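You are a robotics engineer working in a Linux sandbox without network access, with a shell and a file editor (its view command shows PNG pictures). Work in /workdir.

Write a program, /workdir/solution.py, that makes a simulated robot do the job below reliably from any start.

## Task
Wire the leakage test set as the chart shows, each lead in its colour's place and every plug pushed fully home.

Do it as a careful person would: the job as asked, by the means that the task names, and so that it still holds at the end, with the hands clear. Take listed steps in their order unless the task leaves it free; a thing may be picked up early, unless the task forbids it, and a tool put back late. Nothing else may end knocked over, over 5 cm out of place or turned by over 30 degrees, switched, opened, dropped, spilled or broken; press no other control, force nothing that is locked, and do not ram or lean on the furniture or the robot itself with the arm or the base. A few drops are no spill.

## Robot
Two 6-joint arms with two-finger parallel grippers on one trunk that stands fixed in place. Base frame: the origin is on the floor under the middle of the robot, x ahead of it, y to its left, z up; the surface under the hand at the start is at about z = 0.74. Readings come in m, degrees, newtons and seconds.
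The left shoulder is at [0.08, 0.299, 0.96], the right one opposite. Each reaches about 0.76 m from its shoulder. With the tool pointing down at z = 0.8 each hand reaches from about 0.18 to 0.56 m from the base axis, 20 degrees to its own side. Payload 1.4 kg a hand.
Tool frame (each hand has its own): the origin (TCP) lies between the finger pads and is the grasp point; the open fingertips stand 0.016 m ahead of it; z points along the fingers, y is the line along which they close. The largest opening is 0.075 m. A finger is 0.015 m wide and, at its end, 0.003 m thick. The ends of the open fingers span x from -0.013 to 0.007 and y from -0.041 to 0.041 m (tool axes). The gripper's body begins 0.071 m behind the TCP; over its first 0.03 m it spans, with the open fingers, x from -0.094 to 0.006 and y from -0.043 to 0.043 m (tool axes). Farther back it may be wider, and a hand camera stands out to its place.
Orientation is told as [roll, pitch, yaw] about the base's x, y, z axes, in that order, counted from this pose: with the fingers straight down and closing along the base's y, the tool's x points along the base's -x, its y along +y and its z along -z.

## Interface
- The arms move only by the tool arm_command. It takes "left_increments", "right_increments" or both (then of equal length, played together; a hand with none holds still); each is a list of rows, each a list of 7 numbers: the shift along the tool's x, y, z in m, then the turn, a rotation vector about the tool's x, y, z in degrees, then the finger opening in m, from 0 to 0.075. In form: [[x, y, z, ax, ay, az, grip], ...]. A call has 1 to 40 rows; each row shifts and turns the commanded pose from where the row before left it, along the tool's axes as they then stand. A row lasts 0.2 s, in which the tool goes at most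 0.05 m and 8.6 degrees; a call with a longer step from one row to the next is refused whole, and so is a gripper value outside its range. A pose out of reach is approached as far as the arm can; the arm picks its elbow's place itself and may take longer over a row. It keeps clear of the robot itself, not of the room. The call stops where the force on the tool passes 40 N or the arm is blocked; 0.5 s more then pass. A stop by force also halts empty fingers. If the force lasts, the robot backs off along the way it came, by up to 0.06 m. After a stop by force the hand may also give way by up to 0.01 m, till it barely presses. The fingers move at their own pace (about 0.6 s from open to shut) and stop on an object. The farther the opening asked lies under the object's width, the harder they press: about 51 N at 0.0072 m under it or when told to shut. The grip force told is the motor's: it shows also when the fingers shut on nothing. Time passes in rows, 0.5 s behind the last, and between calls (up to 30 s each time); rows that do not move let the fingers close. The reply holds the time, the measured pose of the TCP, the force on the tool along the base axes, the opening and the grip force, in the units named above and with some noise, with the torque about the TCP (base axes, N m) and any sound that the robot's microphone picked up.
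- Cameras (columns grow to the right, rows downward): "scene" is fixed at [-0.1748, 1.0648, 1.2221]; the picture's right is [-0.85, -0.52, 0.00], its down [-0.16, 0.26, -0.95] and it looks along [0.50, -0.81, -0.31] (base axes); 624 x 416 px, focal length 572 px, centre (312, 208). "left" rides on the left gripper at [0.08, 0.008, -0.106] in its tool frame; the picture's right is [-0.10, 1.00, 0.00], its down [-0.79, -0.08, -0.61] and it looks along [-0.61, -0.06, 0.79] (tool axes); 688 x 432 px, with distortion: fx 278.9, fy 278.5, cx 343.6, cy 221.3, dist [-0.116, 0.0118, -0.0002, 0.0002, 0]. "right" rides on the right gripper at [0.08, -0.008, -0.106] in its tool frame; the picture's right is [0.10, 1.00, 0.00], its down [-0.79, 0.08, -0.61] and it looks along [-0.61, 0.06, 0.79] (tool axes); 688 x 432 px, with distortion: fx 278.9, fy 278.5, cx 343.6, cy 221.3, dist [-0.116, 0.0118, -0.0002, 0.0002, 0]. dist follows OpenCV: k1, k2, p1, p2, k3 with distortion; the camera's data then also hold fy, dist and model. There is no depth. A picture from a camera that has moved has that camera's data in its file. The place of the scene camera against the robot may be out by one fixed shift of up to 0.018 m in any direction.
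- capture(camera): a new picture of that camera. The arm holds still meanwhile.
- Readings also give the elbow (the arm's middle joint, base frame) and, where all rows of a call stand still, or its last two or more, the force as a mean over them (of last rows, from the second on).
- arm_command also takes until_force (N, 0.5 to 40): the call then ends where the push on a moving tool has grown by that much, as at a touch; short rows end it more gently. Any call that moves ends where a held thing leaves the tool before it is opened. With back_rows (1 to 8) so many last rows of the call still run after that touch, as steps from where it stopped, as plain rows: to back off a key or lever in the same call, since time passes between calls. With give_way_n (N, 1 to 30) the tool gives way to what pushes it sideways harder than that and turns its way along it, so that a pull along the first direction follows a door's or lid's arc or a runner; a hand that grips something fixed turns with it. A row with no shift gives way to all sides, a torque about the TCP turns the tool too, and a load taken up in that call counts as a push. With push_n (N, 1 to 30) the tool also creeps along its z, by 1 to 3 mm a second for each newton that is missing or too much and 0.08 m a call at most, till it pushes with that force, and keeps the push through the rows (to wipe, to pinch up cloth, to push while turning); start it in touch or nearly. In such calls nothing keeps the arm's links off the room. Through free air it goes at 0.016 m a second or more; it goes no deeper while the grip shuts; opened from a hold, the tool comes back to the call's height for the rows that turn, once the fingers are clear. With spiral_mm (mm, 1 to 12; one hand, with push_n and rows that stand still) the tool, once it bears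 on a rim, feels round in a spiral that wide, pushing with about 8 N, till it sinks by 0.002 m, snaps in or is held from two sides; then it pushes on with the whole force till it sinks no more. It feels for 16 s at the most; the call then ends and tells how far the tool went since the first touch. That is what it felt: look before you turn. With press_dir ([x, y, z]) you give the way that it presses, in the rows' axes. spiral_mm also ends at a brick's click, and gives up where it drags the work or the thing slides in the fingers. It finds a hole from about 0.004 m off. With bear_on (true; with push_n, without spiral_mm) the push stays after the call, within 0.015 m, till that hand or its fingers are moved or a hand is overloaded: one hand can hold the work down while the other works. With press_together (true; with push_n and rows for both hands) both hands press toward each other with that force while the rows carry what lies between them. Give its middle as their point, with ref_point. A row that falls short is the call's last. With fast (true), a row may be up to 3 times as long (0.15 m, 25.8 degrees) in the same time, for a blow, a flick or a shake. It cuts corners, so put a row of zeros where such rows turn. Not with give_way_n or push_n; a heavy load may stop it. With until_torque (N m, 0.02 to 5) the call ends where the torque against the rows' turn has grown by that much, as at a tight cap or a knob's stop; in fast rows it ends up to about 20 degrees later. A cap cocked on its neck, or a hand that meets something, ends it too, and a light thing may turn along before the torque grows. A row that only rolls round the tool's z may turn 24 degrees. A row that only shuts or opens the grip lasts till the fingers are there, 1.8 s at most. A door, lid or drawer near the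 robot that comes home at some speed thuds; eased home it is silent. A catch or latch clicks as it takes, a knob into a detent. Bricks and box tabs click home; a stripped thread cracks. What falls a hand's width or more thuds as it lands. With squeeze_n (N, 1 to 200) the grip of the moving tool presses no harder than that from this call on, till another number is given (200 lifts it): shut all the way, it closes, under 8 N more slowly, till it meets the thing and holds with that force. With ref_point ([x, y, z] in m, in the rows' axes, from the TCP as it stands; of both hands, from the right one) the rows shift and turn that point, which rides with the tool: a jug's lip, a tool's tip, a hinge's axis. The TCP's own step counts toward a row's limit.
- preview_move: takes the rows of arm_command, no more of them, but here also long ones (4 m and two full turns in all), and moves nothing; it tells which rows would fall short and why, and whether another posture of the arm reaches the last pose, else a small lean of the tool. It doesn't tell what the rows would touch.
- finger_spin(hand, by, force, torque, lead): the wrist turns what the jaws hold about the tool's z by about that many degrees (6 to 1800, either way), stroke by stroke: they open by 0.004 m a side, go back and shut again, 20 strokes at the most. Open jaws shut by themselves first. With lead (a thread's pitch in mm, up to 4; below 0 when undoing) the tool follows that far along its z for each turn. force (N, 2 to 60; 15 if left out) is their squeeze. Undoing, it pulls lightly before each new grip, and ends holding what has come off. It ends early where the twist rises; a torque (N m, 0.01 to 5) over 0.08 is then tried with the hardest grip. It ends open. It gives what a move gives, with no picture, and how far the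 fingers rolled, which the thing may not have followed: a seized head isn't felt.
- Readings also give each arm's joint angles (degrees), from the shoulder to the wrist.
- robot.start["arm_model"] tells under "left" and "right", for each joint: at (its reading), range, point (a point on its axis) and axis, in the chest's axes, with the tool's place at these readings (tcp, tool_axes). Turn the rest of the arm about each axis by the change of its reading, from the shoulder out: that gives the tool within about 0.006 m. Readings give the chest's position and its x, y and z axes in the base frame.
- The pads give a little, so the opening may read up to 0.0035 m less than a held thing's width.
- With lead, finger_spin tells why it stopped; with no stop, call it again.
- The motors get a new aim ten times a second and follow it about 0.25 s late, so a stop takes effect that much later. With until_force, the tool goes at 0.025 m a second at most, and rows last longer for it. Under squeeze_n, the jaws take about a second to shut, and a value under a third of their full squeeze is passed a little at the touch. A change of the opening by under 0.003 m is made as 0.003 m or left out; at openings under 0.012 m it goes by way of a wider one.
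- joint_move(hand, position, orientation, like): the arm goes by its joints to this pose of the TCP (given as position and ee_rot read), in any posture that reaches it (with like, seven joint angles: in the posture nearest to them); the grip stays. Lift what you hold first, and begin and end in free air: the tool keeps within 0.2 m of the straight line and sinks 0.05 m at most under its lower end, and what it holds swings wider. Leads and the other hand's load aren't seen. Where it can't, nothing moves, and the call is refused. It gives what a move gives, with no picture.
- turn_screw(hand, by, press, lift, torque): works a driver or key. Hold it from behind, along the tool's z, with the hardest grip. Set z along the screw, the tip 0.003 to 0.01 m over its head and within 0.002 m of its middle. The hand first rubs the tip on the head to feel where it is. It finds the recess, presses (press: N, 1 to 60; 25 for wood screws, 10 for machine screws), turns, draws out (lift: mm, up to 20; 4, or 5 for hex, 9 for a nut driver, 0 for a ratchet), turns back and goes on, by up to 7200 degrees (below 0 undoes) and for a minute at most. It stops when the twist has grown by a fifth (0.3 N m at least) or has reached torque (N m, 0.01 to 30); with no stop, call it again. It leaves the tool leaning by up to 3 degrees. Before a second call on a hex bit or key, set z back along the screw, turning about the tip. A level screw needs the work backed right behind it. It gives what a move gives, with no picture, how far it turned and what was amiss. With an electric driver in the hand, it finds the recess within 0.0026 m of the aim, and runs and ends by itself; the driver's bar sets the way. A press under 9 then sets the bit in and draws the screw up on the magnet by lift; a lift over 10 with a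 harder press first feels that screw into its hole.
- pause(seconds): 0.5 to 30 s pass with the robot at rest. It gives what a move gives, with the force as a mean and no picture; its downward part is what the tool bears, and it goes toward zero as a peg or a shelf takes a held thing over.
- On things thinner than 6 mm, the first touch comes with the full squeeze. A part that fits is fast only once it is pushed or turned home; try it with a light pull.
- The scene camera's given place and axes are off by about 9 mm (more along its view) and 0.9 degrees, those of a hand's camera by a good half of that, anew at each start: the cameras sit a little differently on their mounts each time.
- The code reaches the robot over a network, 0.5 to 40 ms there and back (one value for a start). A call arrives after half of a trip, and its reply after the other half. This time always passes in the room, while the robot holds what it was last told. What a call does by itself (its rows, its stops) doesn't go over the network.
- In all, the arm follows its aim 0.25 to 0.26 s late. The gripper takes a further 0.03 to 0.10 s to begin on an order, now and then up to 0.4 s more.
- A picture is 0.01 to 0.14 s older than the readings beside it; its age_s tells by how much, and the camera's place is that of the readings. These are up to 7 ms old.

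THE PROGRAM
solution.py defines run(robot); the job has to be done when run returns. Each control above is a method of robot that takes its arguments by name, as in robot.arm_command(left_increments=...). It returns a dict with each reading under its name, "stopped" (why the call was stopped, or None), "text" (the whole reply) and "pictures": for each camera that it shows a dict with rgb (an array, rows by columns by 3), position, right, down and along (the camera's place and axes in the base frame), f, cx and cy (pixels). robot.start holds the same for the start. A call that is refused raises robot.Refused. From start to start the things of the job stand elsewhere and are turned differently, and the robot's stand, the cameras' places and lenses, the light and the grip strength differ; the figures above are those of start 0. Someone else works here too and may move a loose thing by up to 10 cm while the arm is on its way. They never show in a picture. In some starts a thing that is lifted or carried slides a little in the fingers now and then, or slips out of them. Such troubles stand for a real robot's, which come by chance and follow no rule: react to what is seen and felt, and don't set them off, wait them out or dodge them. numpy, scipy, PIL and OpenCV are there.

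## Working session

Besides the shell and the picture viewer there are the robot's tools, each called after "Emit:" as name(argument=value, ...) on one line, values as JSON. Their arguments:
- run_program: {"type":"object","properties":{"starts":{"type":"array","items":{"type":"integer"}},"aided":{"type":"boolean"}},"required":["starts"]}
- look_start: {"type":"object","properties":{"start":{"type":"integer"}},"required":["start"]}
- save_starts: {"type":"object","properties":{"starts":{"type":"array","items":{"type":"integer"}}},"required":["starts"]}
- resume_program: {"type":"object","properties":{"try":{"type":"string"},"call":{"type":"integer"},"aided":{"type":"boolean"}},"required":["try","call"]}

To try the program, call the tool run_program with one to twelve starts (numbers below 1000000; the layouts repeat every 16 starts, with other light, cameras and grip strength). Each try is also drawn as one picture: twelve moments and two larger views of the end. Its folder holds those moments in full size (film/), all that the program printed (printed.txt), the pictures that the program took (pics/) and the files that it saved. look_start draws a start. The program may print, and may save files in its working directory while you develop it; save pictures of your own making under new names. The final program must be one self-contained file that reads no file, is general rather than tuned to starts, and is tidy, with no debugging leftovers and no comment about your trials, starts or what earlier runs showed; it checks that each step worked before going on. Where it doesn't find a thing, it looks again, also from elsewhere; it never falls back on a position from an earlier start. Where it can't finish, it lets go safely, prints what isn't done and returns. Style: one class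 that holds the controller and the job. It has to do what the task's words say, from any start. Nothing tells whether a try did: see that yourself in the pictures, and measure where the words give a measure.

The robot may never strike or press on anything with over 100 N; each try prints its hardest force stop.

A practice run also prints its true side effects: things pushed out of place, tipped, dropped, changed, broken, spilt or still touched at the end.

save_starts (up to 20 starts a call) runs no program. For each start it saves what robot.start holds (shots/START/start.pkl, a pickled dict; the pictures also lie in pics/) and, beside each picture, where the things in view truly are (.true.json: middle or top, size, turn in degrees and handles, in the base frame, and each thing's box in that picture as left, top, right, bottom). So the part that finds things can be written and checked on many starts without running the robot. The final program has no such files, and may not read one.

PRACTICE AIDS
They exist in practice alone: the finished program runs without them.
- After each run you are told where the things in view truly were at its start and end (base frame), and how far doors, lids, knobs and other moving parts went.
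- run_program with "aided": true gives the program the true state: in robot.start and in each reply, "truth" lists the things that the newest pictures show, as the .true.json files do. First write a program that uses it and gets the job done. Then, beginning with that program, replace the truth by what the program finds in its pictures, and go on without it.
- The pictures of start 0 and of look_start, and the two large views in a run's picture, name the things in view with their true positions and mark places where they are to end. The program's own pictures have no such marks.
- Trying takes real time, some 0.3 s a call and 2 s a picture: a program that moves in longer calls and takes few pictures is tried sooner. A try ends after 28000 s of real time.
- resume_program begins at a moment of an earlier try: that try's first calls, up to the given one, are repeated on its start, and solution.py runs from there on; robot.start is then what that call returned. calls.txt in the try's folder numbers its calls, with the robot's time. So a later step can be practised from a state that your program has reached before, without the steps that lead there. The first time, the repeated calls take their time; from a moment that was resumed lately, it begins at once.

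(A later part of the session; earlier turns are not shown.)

View /workdir/v/m.png

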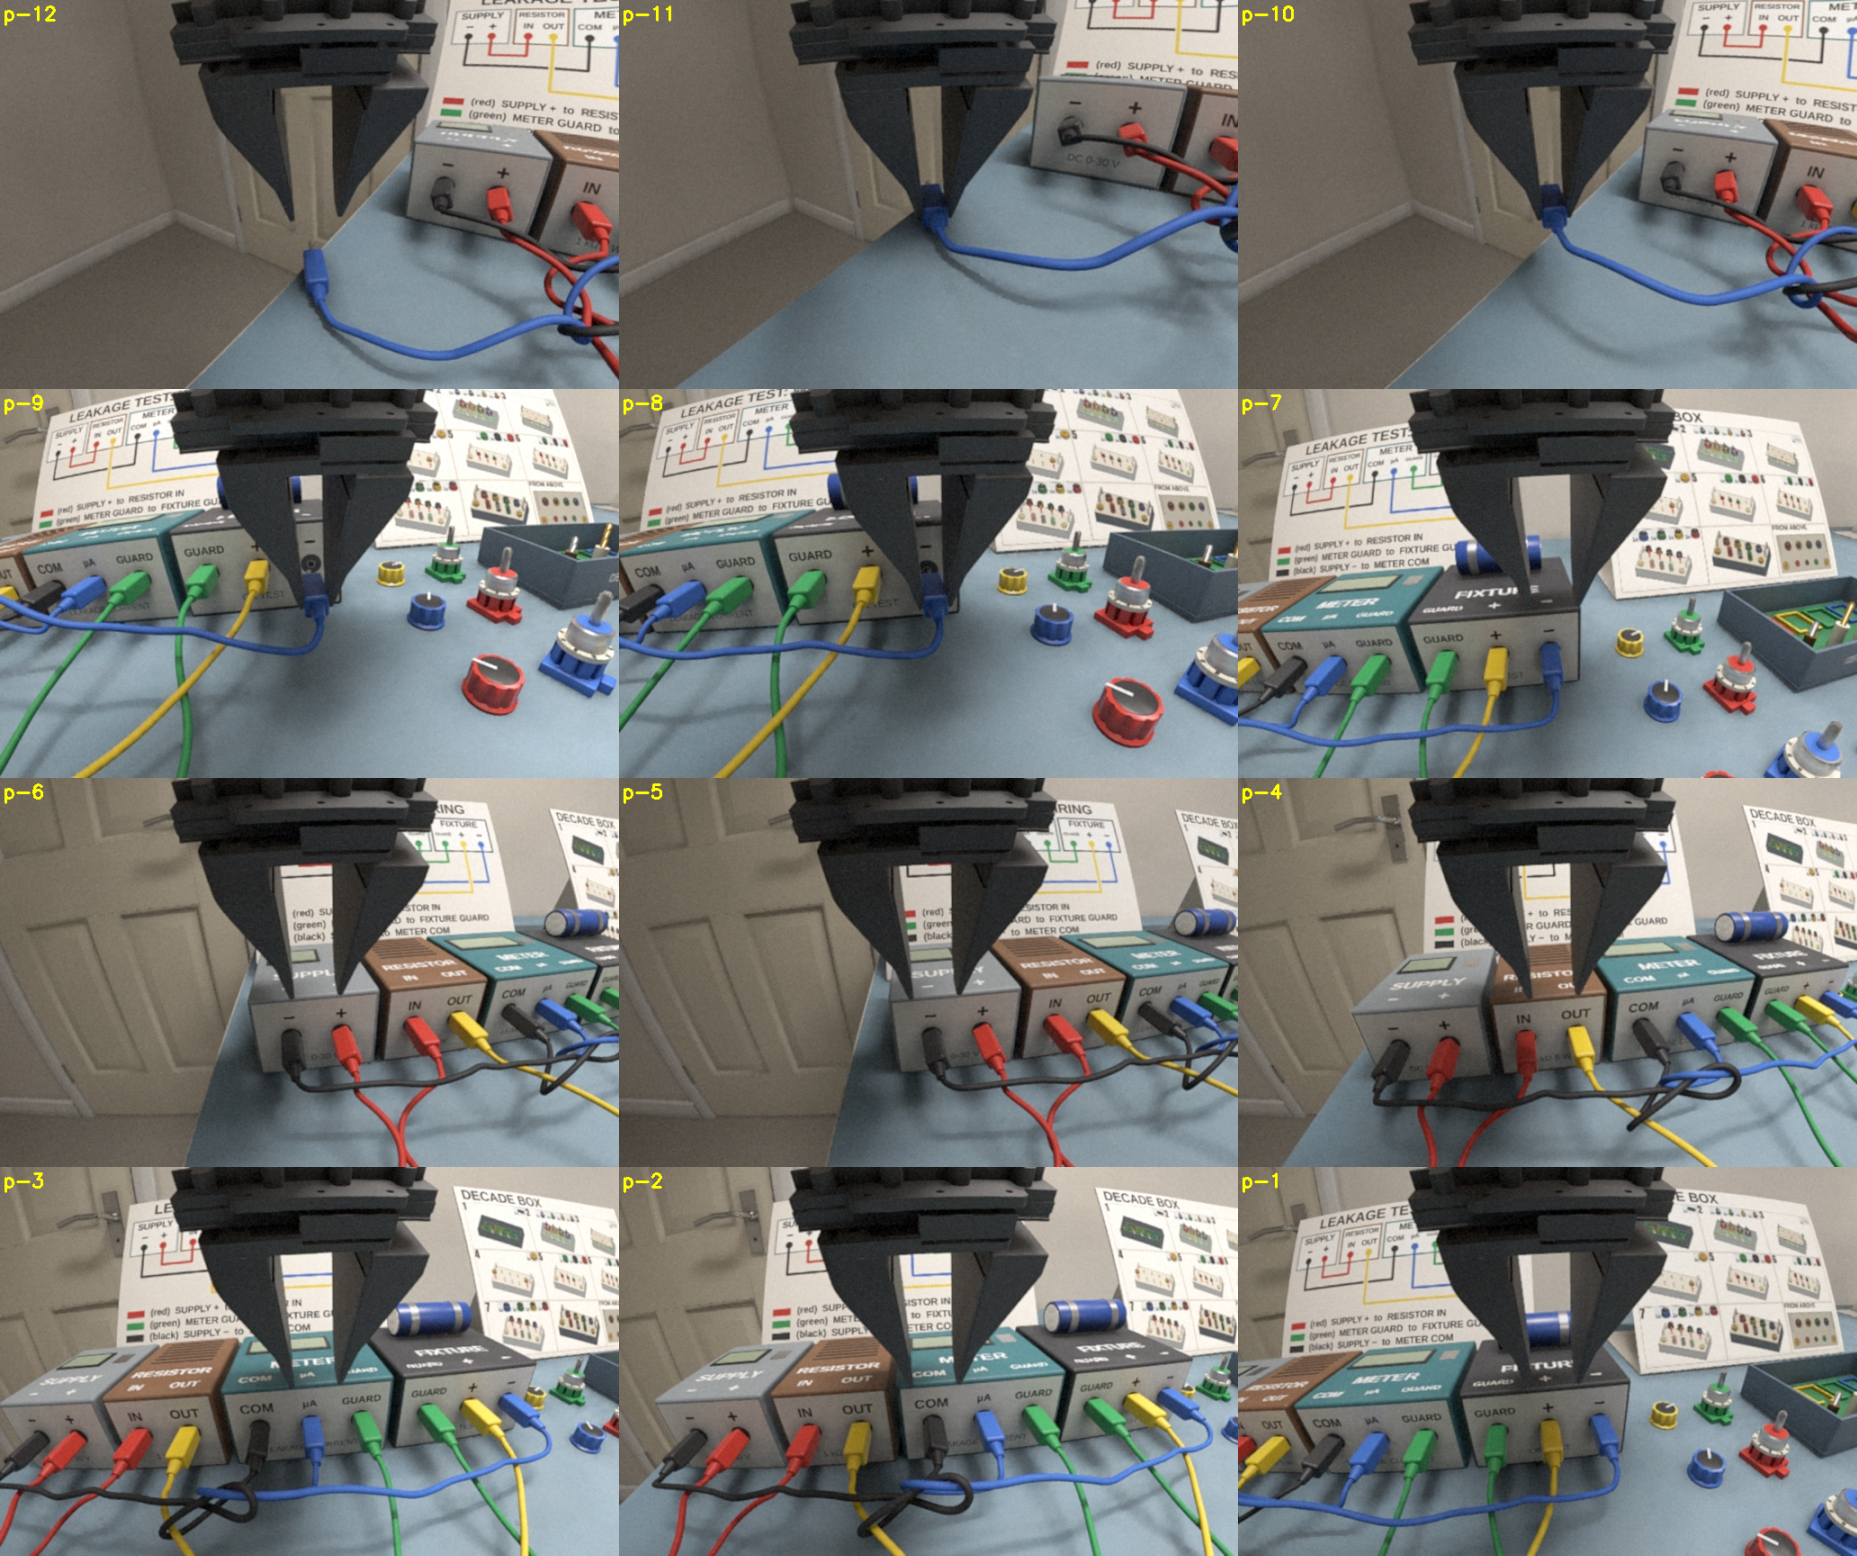

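```bash
cd /workdir; cat src/2_see.py; sed -n 110,190p src/0_head.py
```

```text
    # ---------------------------------------------------------------- pictures and outlines

    def snap(self, hand):
        """A picture of this hand's camera, with the camera's pose as the readings give it."""
        lens = self.robot.capture(camera=hand)["pictures"][hand]
        view = SimpleNamespace(hand=hand, lens=lens, read=self.camera_reading(lens),
                               rgb=cv2.GaussianBlur(np.asarray(lens["rgb"], np.float32), (0, 0), 0.6),
                               posture=self.posture(hand, self.joint_reading(hand)),
                               gap=self.gap(hand), maps={})
        self.predict(view)
        return view

    def look(self, hand):
        """A picture whose camera pose is trued on the instruments, as far as they show.  Where an
        empty hand turns out to be off its place, the arm's calibration learns from that."""
        view = self.snap(hand)
        predicted, fits = view.pose, []
        for slack, aside, reaches in ((1, 0, (4, 3, 2)), (2.5, 0, (8, 5, 3, 2)),
                                      (2.5, -0.005, (5, 3, 2)), (2.5, 0.005, (5, 3, 2))):
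            view.pose = pose((0, aside, 0)) @ predicted
            count, information = self.fit_panels(view, slack * np.r_[[0.0015] * 3, [0.005] * 3], reaches)
            fits.append((count if slack == 1 else 0.8 * count - 5, information, view.pose))
        count, information, view.pose = max(fits, key=lambda fit: fit[0])
        miss = distance(self.hand_in(view), predicted @ self.fingertips[hand])
        print("   look %d %.1f" % (count, miss * 1e3), file=open("trace.txt", "a"))  # dev
        if count > 50 and miss > 0.002 and self.grip[hand] > 0:
            self.sightings.append(self.sighting(view, information))
            self.calibrate()
        return view

    def predict(self, view):
        before, after = self.corrections(view.hand, view.posture)
        view.pose = before @ view.read @ after

    def hand_in(self, view):
        return view.pose @ self.fingertips[view.hand]

    @staticmethod
    def project(lens, points):
        """Pixels of points in the camera's frame; those outside the lens's field land far off."""
        depth = np.maximum(points[..., 2], 1e-3)
        x, y = points[..., 0] / depth, points[..., 1] / depth
        k1, k2, p1, p2, k3 = lens["dist"]
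        r2 = x * x + y * y
        inner = np.minimum(r2, 4.0)
        gain = 1 + inner * (k1 + inner * (k2 + inner * k3))
        u = lens["f"] * (x * gain + 2 * p1 * x * y + p2 * (r2 + 2 * x * x)) + lens["cx"]
        v = lens["fy"] * (y * gain + p1 * (r2 + 2 * y * y) + 2 * p2 * x * y) + lens["cy"]
        return np.clip(np.stack([u, v], -1), -5000, 5000)

    @staticmethod
    def rays(lens, pixels):
        """Unit directions of pixels in the camera's frame."""
        matrix = np.array([[lens["f"], 0, lens["cx"]], [0, lens["fy"], lens["cy"]], [0, 0, 1]])
        flat = cv2.undistortPointsIter(np.array(pixels, float).reshape(-1, 1, 2), matrix, np.array(lens["dist"], float),
                                       None, None, (cv2.TERM_CRITERIA_COUNT, 30, 0)).reshape(-1, 2)
        return unit(np.c_[flat, np.ones(len(flat))])

    def pixels(self, view, points):
        return self.project(view.lens, apply(inverse(view.pose), points))

    def cover(self, view, mask, points):
        """Mark in the mask what the hull of these points (camera frame) hides."""
        hull = cv2.convexHull(np.round(self.project(view.lens, points) * 8).astype(np.int32))
        cv2.fillConvexPoly(mask, hull, 1, shift=3)

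    def clear_mask(self, view):
        """1 where neither the gripper nor a plugged plug hides the bench or the instruments."""
        if "clear" not in view.maps:
            mask = np.zeros(view.rgb.shape[:2], np.float32)
            for side in (-1, 1):
                corners = (FINGER + [0, view.gap / 2, 0]) * [1, side, 1]
                self.cover(view, mask, apply(self.fingertips[view.hand], corners))
            self.cover(view, mask, apply(self.fingertips[view.hand], GRIPPER))
            plug = lattice((-1, 1), (-1, 1), (-1, 1)) * BODY
            for socket in self.plugged:
                self.cover(view, mask, apply(inverse(view.pose) @ self.seat(socket), plug))
            mask[[0, -1]] = mask[:, [0, -1]] = 1
            view.maps["clear"] = 1 - cv2.dilate(mask, np.ones((5, 5)))
        return view.maps["clear"]

    @staticmethod
    def find_edges(image, pixels, normals, reach):
        """Distance along each normal to the nearby place where the image falls off, and that fall."""
        steps = np.arange(-reach - 1, reach + 1.01, 0.5)
        beside = np.array([-1.0, 0.0, 1.0])[:, None, None] * (normals[:, ::-1] * [1, -1])
        places = pixels[:, None] + steps[:, None] * normals[:, None] + beside[:, :, None]
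        profile = sample(image, places).mean(0).reshape(len(pixels), len(steps), -1)
        change, steps = profile[:, :-2] - profile[:, 2:], steps[1:-1]
        fall = np.sqrt((change ** 2).mean(2)) * np.where(change.sum(2) > 0, 1, 0.3)
        peaks = (fall[:, 1:-1] >= fall[:, :-2]) & (fall[:, 1:-1] > fall[:, 2:])
        best = (peaks * fall[:, 1:-1] * np.exp(-0.5 * (steps[1:-1] / reach) ** 2)).argmax(1) + 1
        index = np.arange(len(pixels))
        before, top, after = (fall[index, best + k] for k in (-1, 0, 1))
        fraction = np.clip((before - after) / np.minimum(before - 2 * top + after, -1e-6), -1, 1)
        return steps[best] + 0.25 * fraction, top * peaks[index, best - 1]

    def outline_in(self, lens, points, normals, tangents):
        """Pixels and outward picture normals of outline points (camera frame)."""
        pixels = self.project(lens, points)
        along = self.project(lens, points + 1e-4 * tangents) - pixels
        outward = self.project(lens, points + 1e-4 * normals) - pixels
        across = unit(along[:, ::-1] * [1, -1] + 1e-9)
        return pixels, across * np.where((across * outward).sum(1) < 0, -1, 1)[:, None]

    def align(self, edges, placed, prior, spread, tolerance):
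        """Move a thing's pose until its points lie on their edges, which are given for each picture as (lens,
        the pose's parent frame in the camera's, points, pixels, normals).  Returns the pose, the pixel misses
        and the information that the edges give."""
        def misses(step):
            moved = placed @ pose(step[:3], step[3:])
            return np.concatenate([((self.project(lens, apply(frame @ moved, points)) - targets) * normals).sum(1)
                                   for lens, frame, points, targets, normals in edges])

        miss, step = misses(np.zeros(6)), np.zeros(6)
        jacobian = np.array([(misses(nudge) - miss) / 1e-5 for nudge in 1e-5 * np.eye(6)]).T
        strayed = twist(inverse(prior) @ placed)
        for scale in np.r_[np.linspace(4 * tolerance, tolerance, 8), [tolerance] * 8]:
            weighted = jacobian.T / (1 + ((miss + jacobian @ step) / scale) ** 2)
            information = weighted @ jacobian
            step = -np.linalg.solve(information + spread, weighted @ miss + spread @ strayed)
        return placed @ pose(step[:3], step[3:]), miss + jacobian @ step, information

    # ---------------------------------------------------------------- the instruments

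    @staticmethod
    def seat(socket):
        """The pose of a plug that is fully home."""
        return pose((-BODY[0], SOCKET_Y[socket], SOCKET_Z))

    def panel_outline(self):
        """Points on the rims of the free sockets and the panels, with normals that leave the grey."""
        angles = np.arange(16) * np.pi / 8
        ring = np.c_[0 * angles, np.cos(angles), np.sin(angles)]
        parts = [([0, y, SOCKET_Z] + SOCKET_RADIUS * ring, -ring)
                 for socket, y in enumerate(SOCKET_Y) if socket not in self.plugged]
        for middle, half in PANELS:
            top = np.linspace([0, middle - 0.9 * half, PANEL_TOP], [0, middle + 0.9 * half, PANEL_TOP], 20)
            parts.append((top, np.tile([0.0, 0.0, 1.0], (20, 1))))
            for side in (-1.0, 1.0):
                edge = np.linspace([0, middle + side * half, 0.009], [0, middle + side * half, PANEL_TOP - 0.005], 14)
                parts.append((edge, np.tile([0.0, side, 0.0], (14, 1))))
        return np.vstack([part[0] for part in parts]), np.vstack([part[1] for part in parts])

    def fit_panels(self, view, spread, reaches):
        """True the view's pose on the panels' edges; returns how many fit and their information."""
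        points, normals = self.panel_outline()
        placed = prior = inverse(view.pose)
        lever = np.eye(6)
        lever[:3, 3:] = np.cross(np.eye(3), view.pose[:3, 3]).T
        stiffness = lever.T @ np.diag(spread ** -2) @ lever
        for reach in reaches:
            turn = placed[:3, :3].T
            pixels, across = self.outline_in(view.lens, apply(placed, points), normals @ turn,
                                             np.cross([1, 0, 0], normals) @ turn)
            offsets, falls = self.find_edges(view.rgb, pixels, across, reach)
            found = falls > 0.04 * sample(view.rgb, pixels).mean(1) + 0.5
            found &= sample(self.clear_mask(view), pixels) > 0.99
            if found.sum() < 40:
                return 0, None
            targets = pixels + offsets[:, None] * across
            edges = [(view.lens, pose(), points[found], targets[found], across[found])]
            placed, miss, information = self.align(edges, placed, prior, stiffness, reach / 5)
        view.pose = inverse(placed)
        return (np.abs(miss) < 0.5).sum(), information

    def sighting(self, view, information):
        """What a view tells about the arm's errors, allowing for the play of the joints."""
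        lever = np.eye(6)
        lever[:3, 3:] = -np.cross(np.eye(3), view.pose[:3, 3]).T
        play = lever @ np.diag(np.r_[[0.0007] * 3, [0.0025] * 3] ** 2) @ lever.T
        covariance = np.linalg.inv(information + np.eye(6)) + play
        return SimpleNamespace(hand=view.hand, posture=view.posture, read=view.read, inverse=inverse(view.pose),
                               weight=np.linalg.inv(np.linalg.cholesky(covariance)))

    @staticmethod
    def dark_discs(view):
        """Pixels and contrast of dark discs on a lighter ground."""
        grey = np.log(view.rgb.mean(2) + 8)
        best = np.zeros_like(grey)
        for radius, flatness in itertools.product((4, 5, 6.3, 8, 10, 12.5), (0.7, 1.0)):
            smooth = cv2.GaussianBlur(grey, (0, 0), 0.2 * radius)
            contrast = []
            for angle in np.arange(8) * np.pi / 4:
                dx, dy = radius * np.cos(angle), radius * flatness * np.sin(angle)
                outer, inner = (cv2.warpAffine(smooth, np.float32([[1, 0, k * dx], [0, 1, k * dy]]), grey.shape[::-1],
                                               borderMode=cv2.BORDER_REPLICATE) for k in (1.4, 0.6))
                contrast.append(outer - inner)
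            best = np.maximum(best, (np.min(contrast, 0) + np.mean(contrast, 0) - np.std(contrast, 0)) / 2)
        rows, columns = np.nonzero((best == cv2.dilate(best, np.ones((9, 9)))) & (best > 0.15))
        order = np.argsort(-best[rows, columns])[:40]
        return np.c_[columns, rows][order].astype(float), best[rows, columns][order]

    def find_sockets(self, view):
        """Match the row of sockets with no idea of its place; returns a sighting or None."""
        pixels, contrast = self.dark_discs(view)
        rays = self.rays(view.lens, pixels) @ view.read[:3, :3].T if len(pixels) else []
        worth, lines = np.minimum(2 * contrast, 1), set()
        for first, second in itertools.combinations(rays, 2):
            normal = unit(np.cross(first, second))
            if abs(normal[1]) < 0.5:
                lines.add(tuple(np.nonzero(np.abs(rays @ normal) * view.lens["f"] < 2)[0]))
        triples = SOCKET_Y[np.array(list(itertools.combinations(range(10), 3)))]
        share = (triples[:, 0] - triples[:, 1]) / (triples[:, 0] - triples[:, 2])
        best_score, best = 0, None
        for line in sorted(lines, key=lambda members: -worth[list(members)].sum())[:4]:
            line = np.array(sorted(line, key=lambda index: -rays[index, 1]))
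            for left, middle, right in itertools.combinations(rays[line], 3):
                parts = np.linalg.lstsq(np.c_[left, right], middle, rcond=None)[0]
                first = np.outer(parts[0] / (1 - share), left)
                span = first - np.outer(parts[1] / share, right)
                first *= ((triples[:, 0] - triples[:, 2]) / np.linalg.norm(span, axis=1))[:, None]
                span = unit(span)
                rows = first[:, None] + (SOCKET_Y - triples[:, :1])[..., None] * span[:, None]
                height = rows[:, :, 2].mean(1) + view.read[2, 3] - self.errors[2] - SOCKET_Z
                for row in rows[(span[:, 1] > 0.9) & (np.abs(span[:, 2]) < 0.26) & (np.abs(height) < 0.07)]:
                    miss = np.linalg.norm(np.cross(row[:, None], rays[line]), axis=2) / 0.003
                    score = (np.clip(1 - miss.min(1) ** 2, 0, 1) * worth[line[miss.argmin(1)]]).sum()
                    if score > best_score:
                        best_score, best = score, (row, miss.min(1) < 1, line[miss.argmin(1)])
        if best is None or best[1].sum() < 8:
            return None
        row, matched, discs = best
        along = unit(row[0] - row[-1])
        ahead = unit(np.cross(along, [0, 0, 1]))
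        bench = pose()
        bench[:3, :3] = np.c_[ahead, along, np.cross(ahead, along)]
        bench[:3, 3] = view.read[:3, 3] + row.mean(0) - bench[:3, :3] @ [0, SOCKET_Y.mean(), SOCKET_Z]
        points = np.repeat(np.c_[np.zeros(10), SOCKET_Y, np.full(10, SOCKET_Z)][matched], 2, 0)
        placed = inverse(view.read) @ bench
        targets = np.repeat(pixels[discs[matched]], 2, 0)
        edges = [(view.lens, pose(), points, targets, np.tile(np.eye(2), (matched.sum(), 1)))]
        placed, _, information = self.align(edges, placed, placed, 100 * np.eye(6), 1.0)
        view.pose = inverse(placed)
        return self.sighting(view, information)

    def refit_views(self, views):
        """Calibrate on the panels' edges in these views; returns the views in which they fit."""
        for leans in (np.radians([-3, -1.5, 0, 1.5, 3]), [0.0]):
            sightings, good = [], []
            for view in views:
                self.predict(view)
                start, fits = view.pose, []
                for lean in leans:
                    view.pose = self.turn_about(np.array([0, 1, 0]), np.array([0, 0, SOCKET_Z]), lean) @ start
                    fits.append(self.fit_panels(view, np.r_[[0.01] * 3, [0.03] * 3], (5, 3, 2, 2)) + (view.pose,))
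                count, information, view.pose = max(fits, key=lambda fit: fit[0])
                if count > 110:
                    sightings.append(self.sighting(view, information))
                    good.append(view)
            if len(good) < 3:
                return []
            self.sightings = [old for old in self.sightings if old.hand != views[0].hand] + sightings
            self.calibrate()
        return good

    def find_fingertips(self, views):
        """Place the fingertips in the camera's frame, from pictures with the fingers open."""
        hand, lens = views[0].hand, views[0].lens
        grey = np.sort([view.rgb.mean(2) / np.median(view.rgb) for view in views], 0)[-2:].mean(0)
        nominal = inverse(self.mount[hand]) @ pose(FINGERTIPS)
        tips = []
        for side in (-1, 1):
            corner = self.project(lens, apply(nominal, [0, side * views[0].gap / 2, 0]))
            grid = corner + np.stack(np.meshgrid(*[np.arange(-34, 34, 0.25)] * 2), -1)
            patch = sample(grey.astype(np.float32), grid)
            dark = patch < (np.percentile(patch, 4) + np.percentile(patch, 70)) / 2
            labels = cv2.connectedComponents(dark.astype(np.uint8))[1]
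            finger = grid[labels == np.bincount(labels[-1], dark[-1]).argmax()]
            end = finger[finger[:, 1] < finger[:, 1].min() + 1.6]
            tips.append([end[:, 0].mean(), finger[:, 1].min()])
        rays = self.rays(lens, tips)
        across = nominal[:3, 1]
        depths = np.linalg.lstsq(np.c_[-rays[0], rays[1]], across * (views[0].gap + 0.0022), rcond=None)[0]
        found = nominal.copy()
        found[:3, 3] = depths @ rays / 2
        if distance(found, nominal) > 0.04:
            return False
        self.fingertips[hand] = found
        return True


def unit(vectors):
    return vectors / np.linalg.norm(vectors, axis=-1, keepdims=True)


def distance(first, second):
    """How far the origins of two poses are apart."""
    return np.linalg.norm(first[:3, 3] - second[:3, 3])


def heading(transform):
    """The direction of a pose's x axis on the bench (radians)."""
    return np.arctan2(transform[1, 0], transform[0, 0])


def facing(hand):
    """The direction on the bench in which a hand faces (radians)."""
    return np.arctan2(-hand[0, 1], hand[1, 1])


def hand_pose(position, yaw, tilt):
    """A hand whose fingers lean forward by tilt and which faces along yaw (degrees)."""
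    result = pose(position, (0, 0, np.radians(yaw))) @ pose(turn=(0, -np.radians(tilt), 0))
    result[:3, :3] = result[:3, :3] @ FINGERS_DOWN
    return result


def lying(x, y, yaw=0.0):
    """The pose of a plug that lies flat on the bench (yaw in radians)."""
    return pose((x, y, BODY[2]), (0, 0, yaw))


def lattice(*axes):
    """All points whose coordinates are taken from these lists."""
    return np.array(list(itertools.product(*axes)), float)


def sample(image, pixels):
    """The image's values at an array of (column, row) places."""
    flat = pixels.reshape(-1, 2).astype(np.float32)
    padded = np.r_[flat, np.zeros((1024 - len(flat) % 1024, 2), np.float32)].reshape(-1, 1024, 2)
    values = cv2.remap(image, padded, None, cv2.INTER_LINEAR, borderMode=cv2.BORDER_REPLICATE)
    return values.reshape(padded.size // 2, -1)[:len(flat)].reshape(pixels.shape[:-1] + image.shape[2:])


def ramp(values, low, high):
    return np.clip((values - low) / (high - low), 0, 1)


class LeakageSetWiring:
    """Controller and job: finds the test set, reads the chart and plugs the five leads in."""

    class Stuck(Exception):
        """A step did not work; the text tells which."""

    def __init__(self, robot):
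        self.robot = robot
        self.reading = robot.start
        self.arm = robot.start["arm_model"]
        self.chest = np.array(robot.start["chest position"])
        self.grip = {hand: OPEN for hand in HANDS}
        self.mount = {hand: inverse(self.tool_reading(hand)) @ self.camera_reading(robot.start["pictures"][hand])
                      for hand in HANDS}
        self.fingertips = {hand: inverse(self.mount[hand]) @ pose(FINGERTIPS) for hand in HANDS}
        self.errors = self.expected_errors()[0]
        self.sightings = []
        self.bench_colour = {}
        self.chart = None
        self.plugged = {}
        self.checked = set()
        self.loose = {colour: [] for colour in HUES}
        self.order = list(HUES)
        self.mistaken = []
        self.ways_tried, self.hands_failed, self.setbacks = [], [], 0
        self.working = HANDS[0]
```

```bash
cd /workdir; cat src/3_plug.py src/1_arm.py
```

```text
    # ---------------------------------------------------------------- the plugs

    def note_bench_colour(self, views):
        grid = np.array(list(itertools.product(np.arange(-0.2, -0.02, 0.01), np.arange(-0.2, 0.2, 0.01), [0])))
        colours = []
        for view in views:
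            pixels = self.pixels(view, grid)
            colours.append(sample(view.rgb, pixels)[sample(self.clear_mask(view), pixels) > 0.99])
        self.bench_colour[views[0].hand] = np.median(np.vstack(colours), 0)

    def likeness(self, view, colour):
        """How much each pixel looks like the lead of this colour (0 to 1)."""
        if colour not in view.maps:
            bench = self.bench_colour[view.hand]
            logs = np.log((view.rgb + 5 * bench / bench.mean()) / bench)
            hue = np.stack([logs[..., 0] - logs[..., 1], logs[..., 2] - logs[..., 1]], -1)
            own = np.array(HUES[colour])
            share = hue @ own / (own @ own)
            if colour == "black":
                size = int(0.04 * view.lens["f"] / (view.pose[2, 3] + 0.05))
                lit = cv2.blur(cv2.morphologyEx(logs.min(2), cv2.MORPH_CLOSE, np.ones((size, size))), (size // 2,) * 2)
                grey = np.clip(cv2.GaussianBlur(share, (0, 0), 0.8), -0.3, 1)
                ground = cv2.blur(cv2.morphologyEx(grey, cv2.MORPH_OPEN, np.ones((size, size))), (3, 3))
                dark = ramp(np.minimum(lit - logs.max(2), 0.45) + 0.35 * grey, 0.3, 0.55)
                result = np.maximum(dark, ramp(grey - np.maximum(ground, 0), 0.45, 0.7)) * self.open_to(view, colour)
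            else:
                aside = np.abs(hue @ [own[1], -own[0]]) / np.linalg.norm(own)
                result = ramp(share, 0.25, 0.55) * ramp(aside - 0.4 * share * np.linalg.norm(own), 0.15, 0.0)
            view.maps[colour] = result.astype(np.float32)
        return view.maps[colour]

    def open_to(self, view, colour):
        """1 where no other brightly coloured lead may hide this one."""
        if (colour, "open") not in view.maps:
            others = np.max([self.likeness(view, other) for other in HUES if other not in (colour, "black")], 0)
            view.maps[colour, "open"] = 1 - cv2.dilate(cv2.GaussianBlur(others, (0, 0), 0.6), np.ones((3, 3)))
        return view.maps[colour, "open"]

    def contrast(self, view, colour):
        """A picture that is bright on this colour's plugs and, but for black, blind to shadows."""
        if (colour, "contrast") not in view.maps:
            bench = unit(self.bench_colour[view.hand])
            own = bench * np.exp([HUES[colour][0], 0, HUES[colour][1]])
            weights = -np.ones(3) / 3 if colour == "black" else unit(own - bench * (own @ bench))
            view.maps[colour, "contrast"] = (view.rgb @ weights).astype(np.float32)
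        return view.maps[colour, "contrast"]

    @staticmethod
    def plug_outline(eye):
        """Points and normals of a plug's outline seen from eye, and their part: 0 body, 1 relief, 2 pin."""
        core, parts = BODY - ROUNDING - RIM, []
        for axis, first, second in itertools.product(range(3), (-1, 1), (-1, 1)):
            i, j = (axis + 1) % 3, (axis + 2) % 3
            if (first * eye[i] > core[i]) != (second * eye[j] > core[j]):
                edge = np.zeros((12 if axis == 0 else 7, 3))
                edge[:, i], edge[:, j] = first * core[i], second * core[j]
                edge[:, axis] = np.linspace(-0.9, 0.9, len(edge)) * core[axis]
                normal = unit(np.cross(np.eye(3)[axis], eye - edge[0]))
                normal *= np.sign(normal[i] * first + normal[j] * second)
                parts.append((edge + ROUNDING * normal, normal, 0))
        side = unit(np.cross([1, 0, 0], eye))
        for angle in np.radians(np.arange(15, 360, 15)):
            normal = np.cos(angle) * side + np.sin(angle) * unit(np.cross(eye, side))
            if abs(np.sin(2 * angle)) > 0.1:
                parts.append(([core * np.sign(normal) + ROUNDING * normal], normal, 0))
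        share = np.linspace(0.15, 0.85, 6)[:, None]
        for normal in (side, -side):
            radii = RELIEF_RADII[0] + share * (RELIEF_RADII[1] - RELIEF_RADII[0])
            parts.append(((-BODY[0] + share * (RELIEF_END + BODY[0])) * [1, 0, 0] + radii * normal, normal, 1))
            parts.append(((BODY[0] + share * (PIN_TIP - BODY[0])) * [1, 0, 0] + PIN_RADIUS * normal, normal, 2))
        points = np.vstack([part[0] for part in parts])
        normals = np.vstack([np.tile(part[1], (len(part[0]), 1)) for part in parts])
        kinds = np.concatenate([np.full(len(part[0]), part[2]) for part in parts])
        sight = eye - points + 1e-9
        ends = np.sort([(sign * (BODY + 0.0005) - points) / sight for sign in (-1, 1)], 0)
        behind_body = (kinds > 0) & (ends[0].max(1) < ends[1].min(1)) & (ends[1].min(1) > 0)
        crossed = (kinds == 0) & (np.abs(points @ side) < RELIEF_RADII[0] + 0.0004) & (points[:, 0] < 1e-4 - core[0])
        shown = ~behind_body & ~crossed
        return points[shown], normals[shown], kinds[shown]

    def plug_edges(self, view, colour, plug, reach, in_hand):
        """The edges that a picture shows near a plug's outline, and how many of them should show."""
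        frame = inverse(view.pose)
        points, normals, kinds = self.plug_outline(inverse(frame @ plug)[:3, 3])
        seen, outward = apply(frame @ plug, points), normals @ (frame @ plug)[:3, :3].T
        pixels, across = self.outline_in(view.lens, seen, outward, unit(np.cross(seen, outward)))
        offsets, falls = self.find_edges(self.contrast(view, colour), pixels, across, reach)
        targets = pixels + offsets[:, None] * across
        shown = (sample(self.open_to(view, colour), pixels) > 0.7) & (kinds < 2)
        shown &= in_hand or sample(self.clear_mask(view), pixels) > 0.7
        found = shown & (falls > 1.0) & (sample(self.likeness(view, colour), targets - 2 * across) > 0.25)
        return (view.lens, frame, points[found], targets[found], across[found]), max(shown.sum(), 0.6 * len(points))

    def fit_plug(self, views, colour, guess, spread, reaches=(4, 3, 2, 2), in_hand=False):
        """True a plug's pose on its outline; returns it with the share of the outline that fits."""
        plug = guess
        for reach in reaches:
            edges, counts = zip(*[self.plug_edges(view, colour, plug, reach, in_hand) for view in views])
            if min(len(edge[2]) for edge in edges) < 12:
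                return guess, 0.0
            plug, miss, _ = self.align(edges, plug, guess, np.diag(np.asarray(spread) ** -2), reach / 4)
        return plug, (np.abs(miss) < 1).sum() / sum(counts)

    def resting(self, views, colour, guess, reaches=(4, 3, 2, 2)):
        """How a plug rests, by two pictures: as guessed unless they show it raised, tipped or rolled."""
        starts = [guess @ pose((0, 0, rise), (roll, 0, 0)) for rise, roll in ((0, 0), (0.002, 0.5), (0.002, -0.5))]
        fits = [self.fit_plug(views, colour, start, PROPPED, reaches) for start in starts]
        plug, share = max(fits, key=lambda fit: fit[1])
        propped = plug[2, 3] > BODY[2] + 0.0016 or abs(plug[2, 0]) > 0.06
        return plug if propped and share > 0.5 and plug[2, 3] > BODY[2] else guess

    def plug_match(self, view, colour, plug, shifts=np.zeros((1, 3))):
        """How well a plug's shape fits the colour at each shift of this pose, and how much of it shows."""
        points, normals, kinds = self.plug_outline(apply(inverse(plug), view.pose[:3, 3]))
        inside, outside = (points - 0.0022 * normals)[kinds == 0], (points + 0.0025 * normals)[kinds < 2]
        ends = np.outer([-0.020, -0.024, -0.028, -0.032, 0.037, 0.040, 0.043, 0.046], [1, 0, 0])
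        pixels = self.pixels(view, apply(plug, np.vstack([inside, ends, outside])) + shifts[:, None])
        shown = sample(self.clear_mask(view), pixels) * sample(self.open_to(view, colour), pixels)
        values = shown * sample(self.likeness(view, colour), pixels)
        body, tail, ahead, rim = ((values[:, part].sum(1) + 0.5) / (shown[:, part].sum(1) + 1)
                                  for part in np.split(np.arange(shown.shape[1]), len(inside) + np.array([0, 4, 8])))
        return 0.75 * (body - rim) + 0.25 * (tail - ahead), shown.mean(1)

    def cable_match(self, view, colour, plug):
        """How well a thin line of this colour runs on behind a plug, and how much of that way shows."""
        lengths = np.arange(1, 19) * 0.003
        bends = np.array(list(itertools.product(np.linspace(-0.4, 0.4, 9), np.linspace(-30, 30, 21))))
        angles = heading(plug) + bends[:, :1] + bends[:, 1:] * lengths
        along = np.stack([np.cos(angles), np.sin(angles), 0 * angles], -1)
        paths = apply(plug, [RELIEF_END, 0, 0]) - np.cumsum(0.003 * along, 1)
        paths[..., 2] = 0.003 + 0.004 * np.exp(-lengths / 0.02)
        beside = 0.007 * np.cross([0, 0, 1], along)
        pixels = self.pixels(view, np.array([paths, paths - beside, paths + beside]))
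        shown = sample(self.clear_mask(view) * self.open_to(view, colour), pixels[0])
        middle, left, right = sample(self.likeness(view, colour), pixels)
        ridge = (shown * (middle - np.maximum(left, right))).sum(1) / np.maximum(shown.sum(1), 8)
        return ridge.max(), shown[ridge.argmax()].mean()

    def plug_guesses(self, view, colour):
        """Poses at which plugs of one colour may lie, from one picture."""
        axes = np.arange(-0.42, -0.004, 0.0015), np.arange(-0.48, 0.48, 0.0015), [0.008]
        grid = np.stack(np.meshgrid(*axes), -1)[:, :, 0]
        top = sample(self.likeness(view, colour) * self.clear_mask(view), self.pixels(view, grid))
        thick = 0.9 * cv2.GaussianBlur(top, (0, 0), 3) + 0.1 * cv2.GaussianBlur(top, (0, 0), 6)
        peaks = (thick == cv2.dilate(thick, np.ones((11, 11)))) & (thick > 0.42)
        shifts = np.array(list(itertools.product(*[np.arange(-0.009, 0.0091, 0.003)] * 2, [0])))
        yaws, guesses = np.radians(np.arange(0, 360, 12)), []
        for x, y, _ in grid[peaks][np.argsort(-thick[peaks])][:14]:
            scores = np.array([self.plug_match(view, colour, lying(x, y, yaw), shifts)[0] for yaw in yaws])
            for _ in range(3):
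                turn, shift = np.unravel_index(scores.argmax(), scores.shape)
                if scores.max() > 0.35:
                    guess = pose(shifts[shift]) @ lying(x, y, yaws[turn])
                    for start in (guess, guess @ pose((-0.004, 0, 0), (0, 0, np.pi))):
                        guesses.append(self.fit_plug([view], colour, start, LYING)[0])
                alike = np.abs(np.sin(yaws - yaws[turn]))[:, None] < 0.7
                scores[alike & (np.abs((shifts - shifts[shift]) @ lying(0, 0, yaws[turn])[:3, 1]) < 0.008)] = 0
        return guesses

    def plug_score(self, views, colour, plug):
        """How surely a plug of this colour lies at this pose with its cable behind it (0 to 1)."""
        parts = []
        for matcher in (self.plug_match, self.cable_match):
            values, shown = np.array([np.ravel(matcher(view, colour, plug)) for view in views]).T
            parts.append(max(0, values @ shown ** 3 / max((shown ** 3).sum(), 0.4)))
        return ramp(parts[0], 0.3, 0.9) * (0.4 + 0.6 * parts[1])

    def find_plugs(self, views, colour):
        """The plugs of one colour that lie on the bench, the surest first."""
        def rated(poses):
            return [SimpleNamespace(colour=colour, pose=plug, score=self.plug_score(views, colour, plug))
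                    for plug in poses]

        flat = self.distinct(rated(guess for view in views for guess in self.plug_guesses(view, colour)), 0.05)[:6]
        return self.distinct(flat + rated(self.resting(views, colour, plug.pose) for plug in flat))

    @staticmethod
    def distinct(found, least=0.2):
        """The likely ones of these finds, the surest first, each plug once."""
        found = sorted(found, key=lambda plug: -plug.score)
        return [plug for index, plug in enumerate(found)
                if plug.score > least and all(distance(plug.pose, other.pose) > 0.012 for other in found[:index])]

    # ---------------------------------------------------------------- the chart

    def chart_colours(self, view):
        """The colours of the chart's ten socket dots from left to right, or None."""
        wall = np.stack(np.meshgrid([0.25], np.arange(0.4, -0.3, -0.001), np.arange(0.4, 0.0, -0.001)), -1)[:, 0]
        picture = sample(view.rgb, self.pixels(view, wall.transpose(1, 0, 2))) + 5
        shade = picture / cv2.GaussianBlur(cv2.morphologyEx(picture, cv2.MORPH_CLOSE, np.ones((21, 21))), (0, 0), 3)
        ink = cv2.morphologyEx(1 - shade.min(2), cv2.MORPH_OPEN, cv2.getStructuringElement(cv2.MORPH_ELLIPSE, (7, 7)))
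        blobs = cv2.GaussianBlur(ink, (0, 0), 2) - cv2.GaussianBlur(ink, (0, 0), 6)
        rows, columns = np.nonzero((blobs == cv2.dilate(blobs, np.ones((11, 11)))) & (blobs > 0.08))
        dots = np.c_[columns, rows][np.argsort(-blobs[rows, columns])[:150]].astype(float)
        even = (SOCKET_Y[0] - SOCKET_Y) / (SOCKET_Y[0] - SOCKET_Y[-1])
        slants = np.geomspace(0.64, 1 / 0.64, 13)[:, None]
        shares = (slants * even / (1 + (slants - 1) * even))[..., None]
        tints, readings = sample(cv2.GaussianBlur(shade, (0, 0), 1), dots), []
        names = [min(INKS, key=lambda name: np.linalg.norm(np.log(tint / INKS[name]))) for tint in tints]
        for first, last in itertools.permutations(dots, 2):
            span = last - first
            if not 120 < span[0] < 500 or abs(span[1]) > 0.25 * span[0]:
                continue
            misses = np.linalg.norm(((first + shares * span)[:, :, None] - dots) * [1, 3], axis=3) / span[0]
            misses = misses[misses.min(2).sum(1).argmin()]
            colours = [names[index] for index in misses.argmin(1)]
            if misses.min(1).max() < 0.03 and all(colours.count(name) == 2 for name in INKS):
                readings.append((misses.min(1).sum(), colours))
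        return min(readings)[1] if readings else None
    # ---------------------------------------------------------------- the arms and their errors

    def tool_reading(self, hand):
        result = pose(self.reading[hand + "_position"])
        angles = self.reading[hand + "_ee_rot"]
        result[:3, :3] = Rotation.from_euler("xyz", angles, degrees=True).as_matrix() @ FINGERS_DOWN
        return result

    def joint_reading(self, hand):
        return np.array(self.reading[hand + "_joint angles"])[JOINTS]

    def force(self, hand):
        return np.linalg.norm(self.reading[hand + "_ft_force"])

    def gap(self, hand):
        return self.reading[hand + "_finger_gap"]

    @staticmethod
    def camera_reading(picture):
        result = pose(picture["position"])
        result[:3, :3] = Rotation.from_matrix(np.c_[picture["right"], picture["down"], picture["along"]]).as_matrix()
        return result

    @staticmethod
    def expected_errors():
        """Mean and spread of the unknowns: the bench's place (x, y, z, yaw), then for each arm six
        joint offsets, three compliances (per N m of gravity) and the shift and turn of its camera."""
        mean = np.r_[np.zeros(6), np.radians([0.03, 0.06, 0.45]), np.zeros(6)]
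        spread = np.r_[np.radians([0.5, 0.5, 0.6, 2.5, 2.5, 2.5, 0.05, 0.08, 0.25]), 0.005, 0.005, 0.008, [0.01] * 3]
        return np.r_[0.5, 0.0, 0.74, 0.0, mean, mean], np.r_[0.3, 0.3, 0.01, 0.05, spread, spread]

    @staticmethod
    def turn_about(axis, point, angle):
        result = pose(turn=axis * angle)
        result[:3, 3] = point - result[:3, :3] @ point
        return result

    def posture(self, hand, joints):
        """Axes, gravity torques and tool pose of an arm at these joint angles, in the base frame."""
        model, moved, axes, points = self.arm[hand], pose(self.chest), [], []
        for index, angle in zip(JOINTS, joints):
            axes.append(moved[:3, :3] @ unit(np.array(model["axis"][index])))
            points.append(apply(moved, model["point"][index]))
            moved = self.turn_about(axes[-1], points[-1], np.radians(angle - model["at"][index])) @ moved
        tool = pose(model["tcp"])
        tool[:3, :3] = Rotation.from_matrix(np.array(model["tool_axes"]).T).as_matrix()
        tool, axes, points = moved @ tool, np.array(axes), np.array(points)
        masses = np.array([points[2], points[3], 0.6 * points[5] + 0.4 * tool[:3, 3]])
        weights = 9.81 * np.array([[0, 0, 0], [1.5, 1, 1], [0, 1, 1], [0, 0, 1], [0, 0, 1], [0, 0, 1]])
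        levers = weights @ masses - weights.sum(1)[:, None] * points
        torques = (np.cross(levers, [0, 0, -1]) * axes).sum(1)
        return SimpleNamespace(joints=joints, axes=axes, points=points, torques=torques, tool=tool)

    def corrections(self, hand, posture, errors=None):
        """The poses (before, after) that turn a camera's reading into its true pose on the bench."""
        errors = self.errors if errors is None else errors
        own = errors[4:19] if hand == "left" else errors[19:]
        angles = own[:6] + np.r_[0, own[6:9], own[8], 0] * posture.torques
        before = inverse(pose(errors[:3], (0, 0, errors[3])))
        for axis, point, angle in zip(posture.axes, posture.points, angles):
            before = before @ self.turn_about(axis, point, angle)
        return before, pose(own[9:12], own[12:])

    def where(self, hand):
        """The hand's true pose on the bench."""
        before, after = self.corrections(hand, self.posture(hand, self.joint_reading(hand)))
        return before @ self.tool_reading(hand) @ self.mount[hand] @ after @ self.fingertips[hand]

    def aim_for(self, hand, target):
        """The tool reading that puts the hand at a pose, and the degrees that the joints have to spare."""
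        limits = np.array(self.arm[hand]["range"])[JOINTS]
        limits[2, 0] = LEAST_BEND
        posture = self.posture(hand, np.array([0.0, 25.0, 100.0, 40.0, 90.0, 0.0]))
        for _ in range(25):
            before, after = self.corrections(hand, posture)
            aim = inverse(before) @ target @ inverse(self.mount[hand] @ after @ self.fingertips[hand])
            miss = np.r_[aim[:3, 3] - posture.tool[:3, 3], twist(aim @ inverse(posture.tool))[3:]]
            if np.abs(miss).max() < 2e-4:
                return aim, min((posture.joints - limits[:, 0]).min(), (limits[:, 1] - posture.joints).min())
            jacobian = np.c_[np.cross(posture.axes, posture.tool[:3, 3] - posture.points), posture.axes].T
            step = np.degrees(np.linalg.solve(jacobian.T @ jacobian + 1e-5 * np.eye(6), jacobian.T @ miss))
            posture = self.posture(hand, posture.joints + step * min(1, 25 / np.abs(step).max()))
        return aim, -90.0

    def calibrate(self):
        """Fit the bench's place and the arms' errors to all sightings of the instruments."""
        mean, spread = self.expected_errors()
        nudges = np.diag(spread * 1e-3)

        def misses(errors, sighting):
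            before, after = self.corrections(sighting.hand, sighting.posture, errors)
            return sighting.weight @ twist(before @ sighting.read @ after @ sighting.inverse)

        for _ in range(4):
            normal, gradient = np.diag(spread ** -2), (self.errors - mean) / spread ** 2
            for sighting in self.sightings:
                miss = misses(self.errors, sighting)
                jacobian = np.zeros((6, len(mean)))
                for i in np.r_[0:4, 4:19] if sighting.hand == "left" else np.r_[0:4, 19:34]:
                    jacobian[:, i] = (misses(self.errors + nudges[i], sighting) - miss) / nudges[i, i]
                trust = 1 / max(1, np.linalg.norm(miss) / 3)
                normal += trust * jacobian.T @ jacobian
                gradient += trust * jacobian.T @ miss
            self.errors = self.errors - np.linalg.solve(normal, gradient)
```

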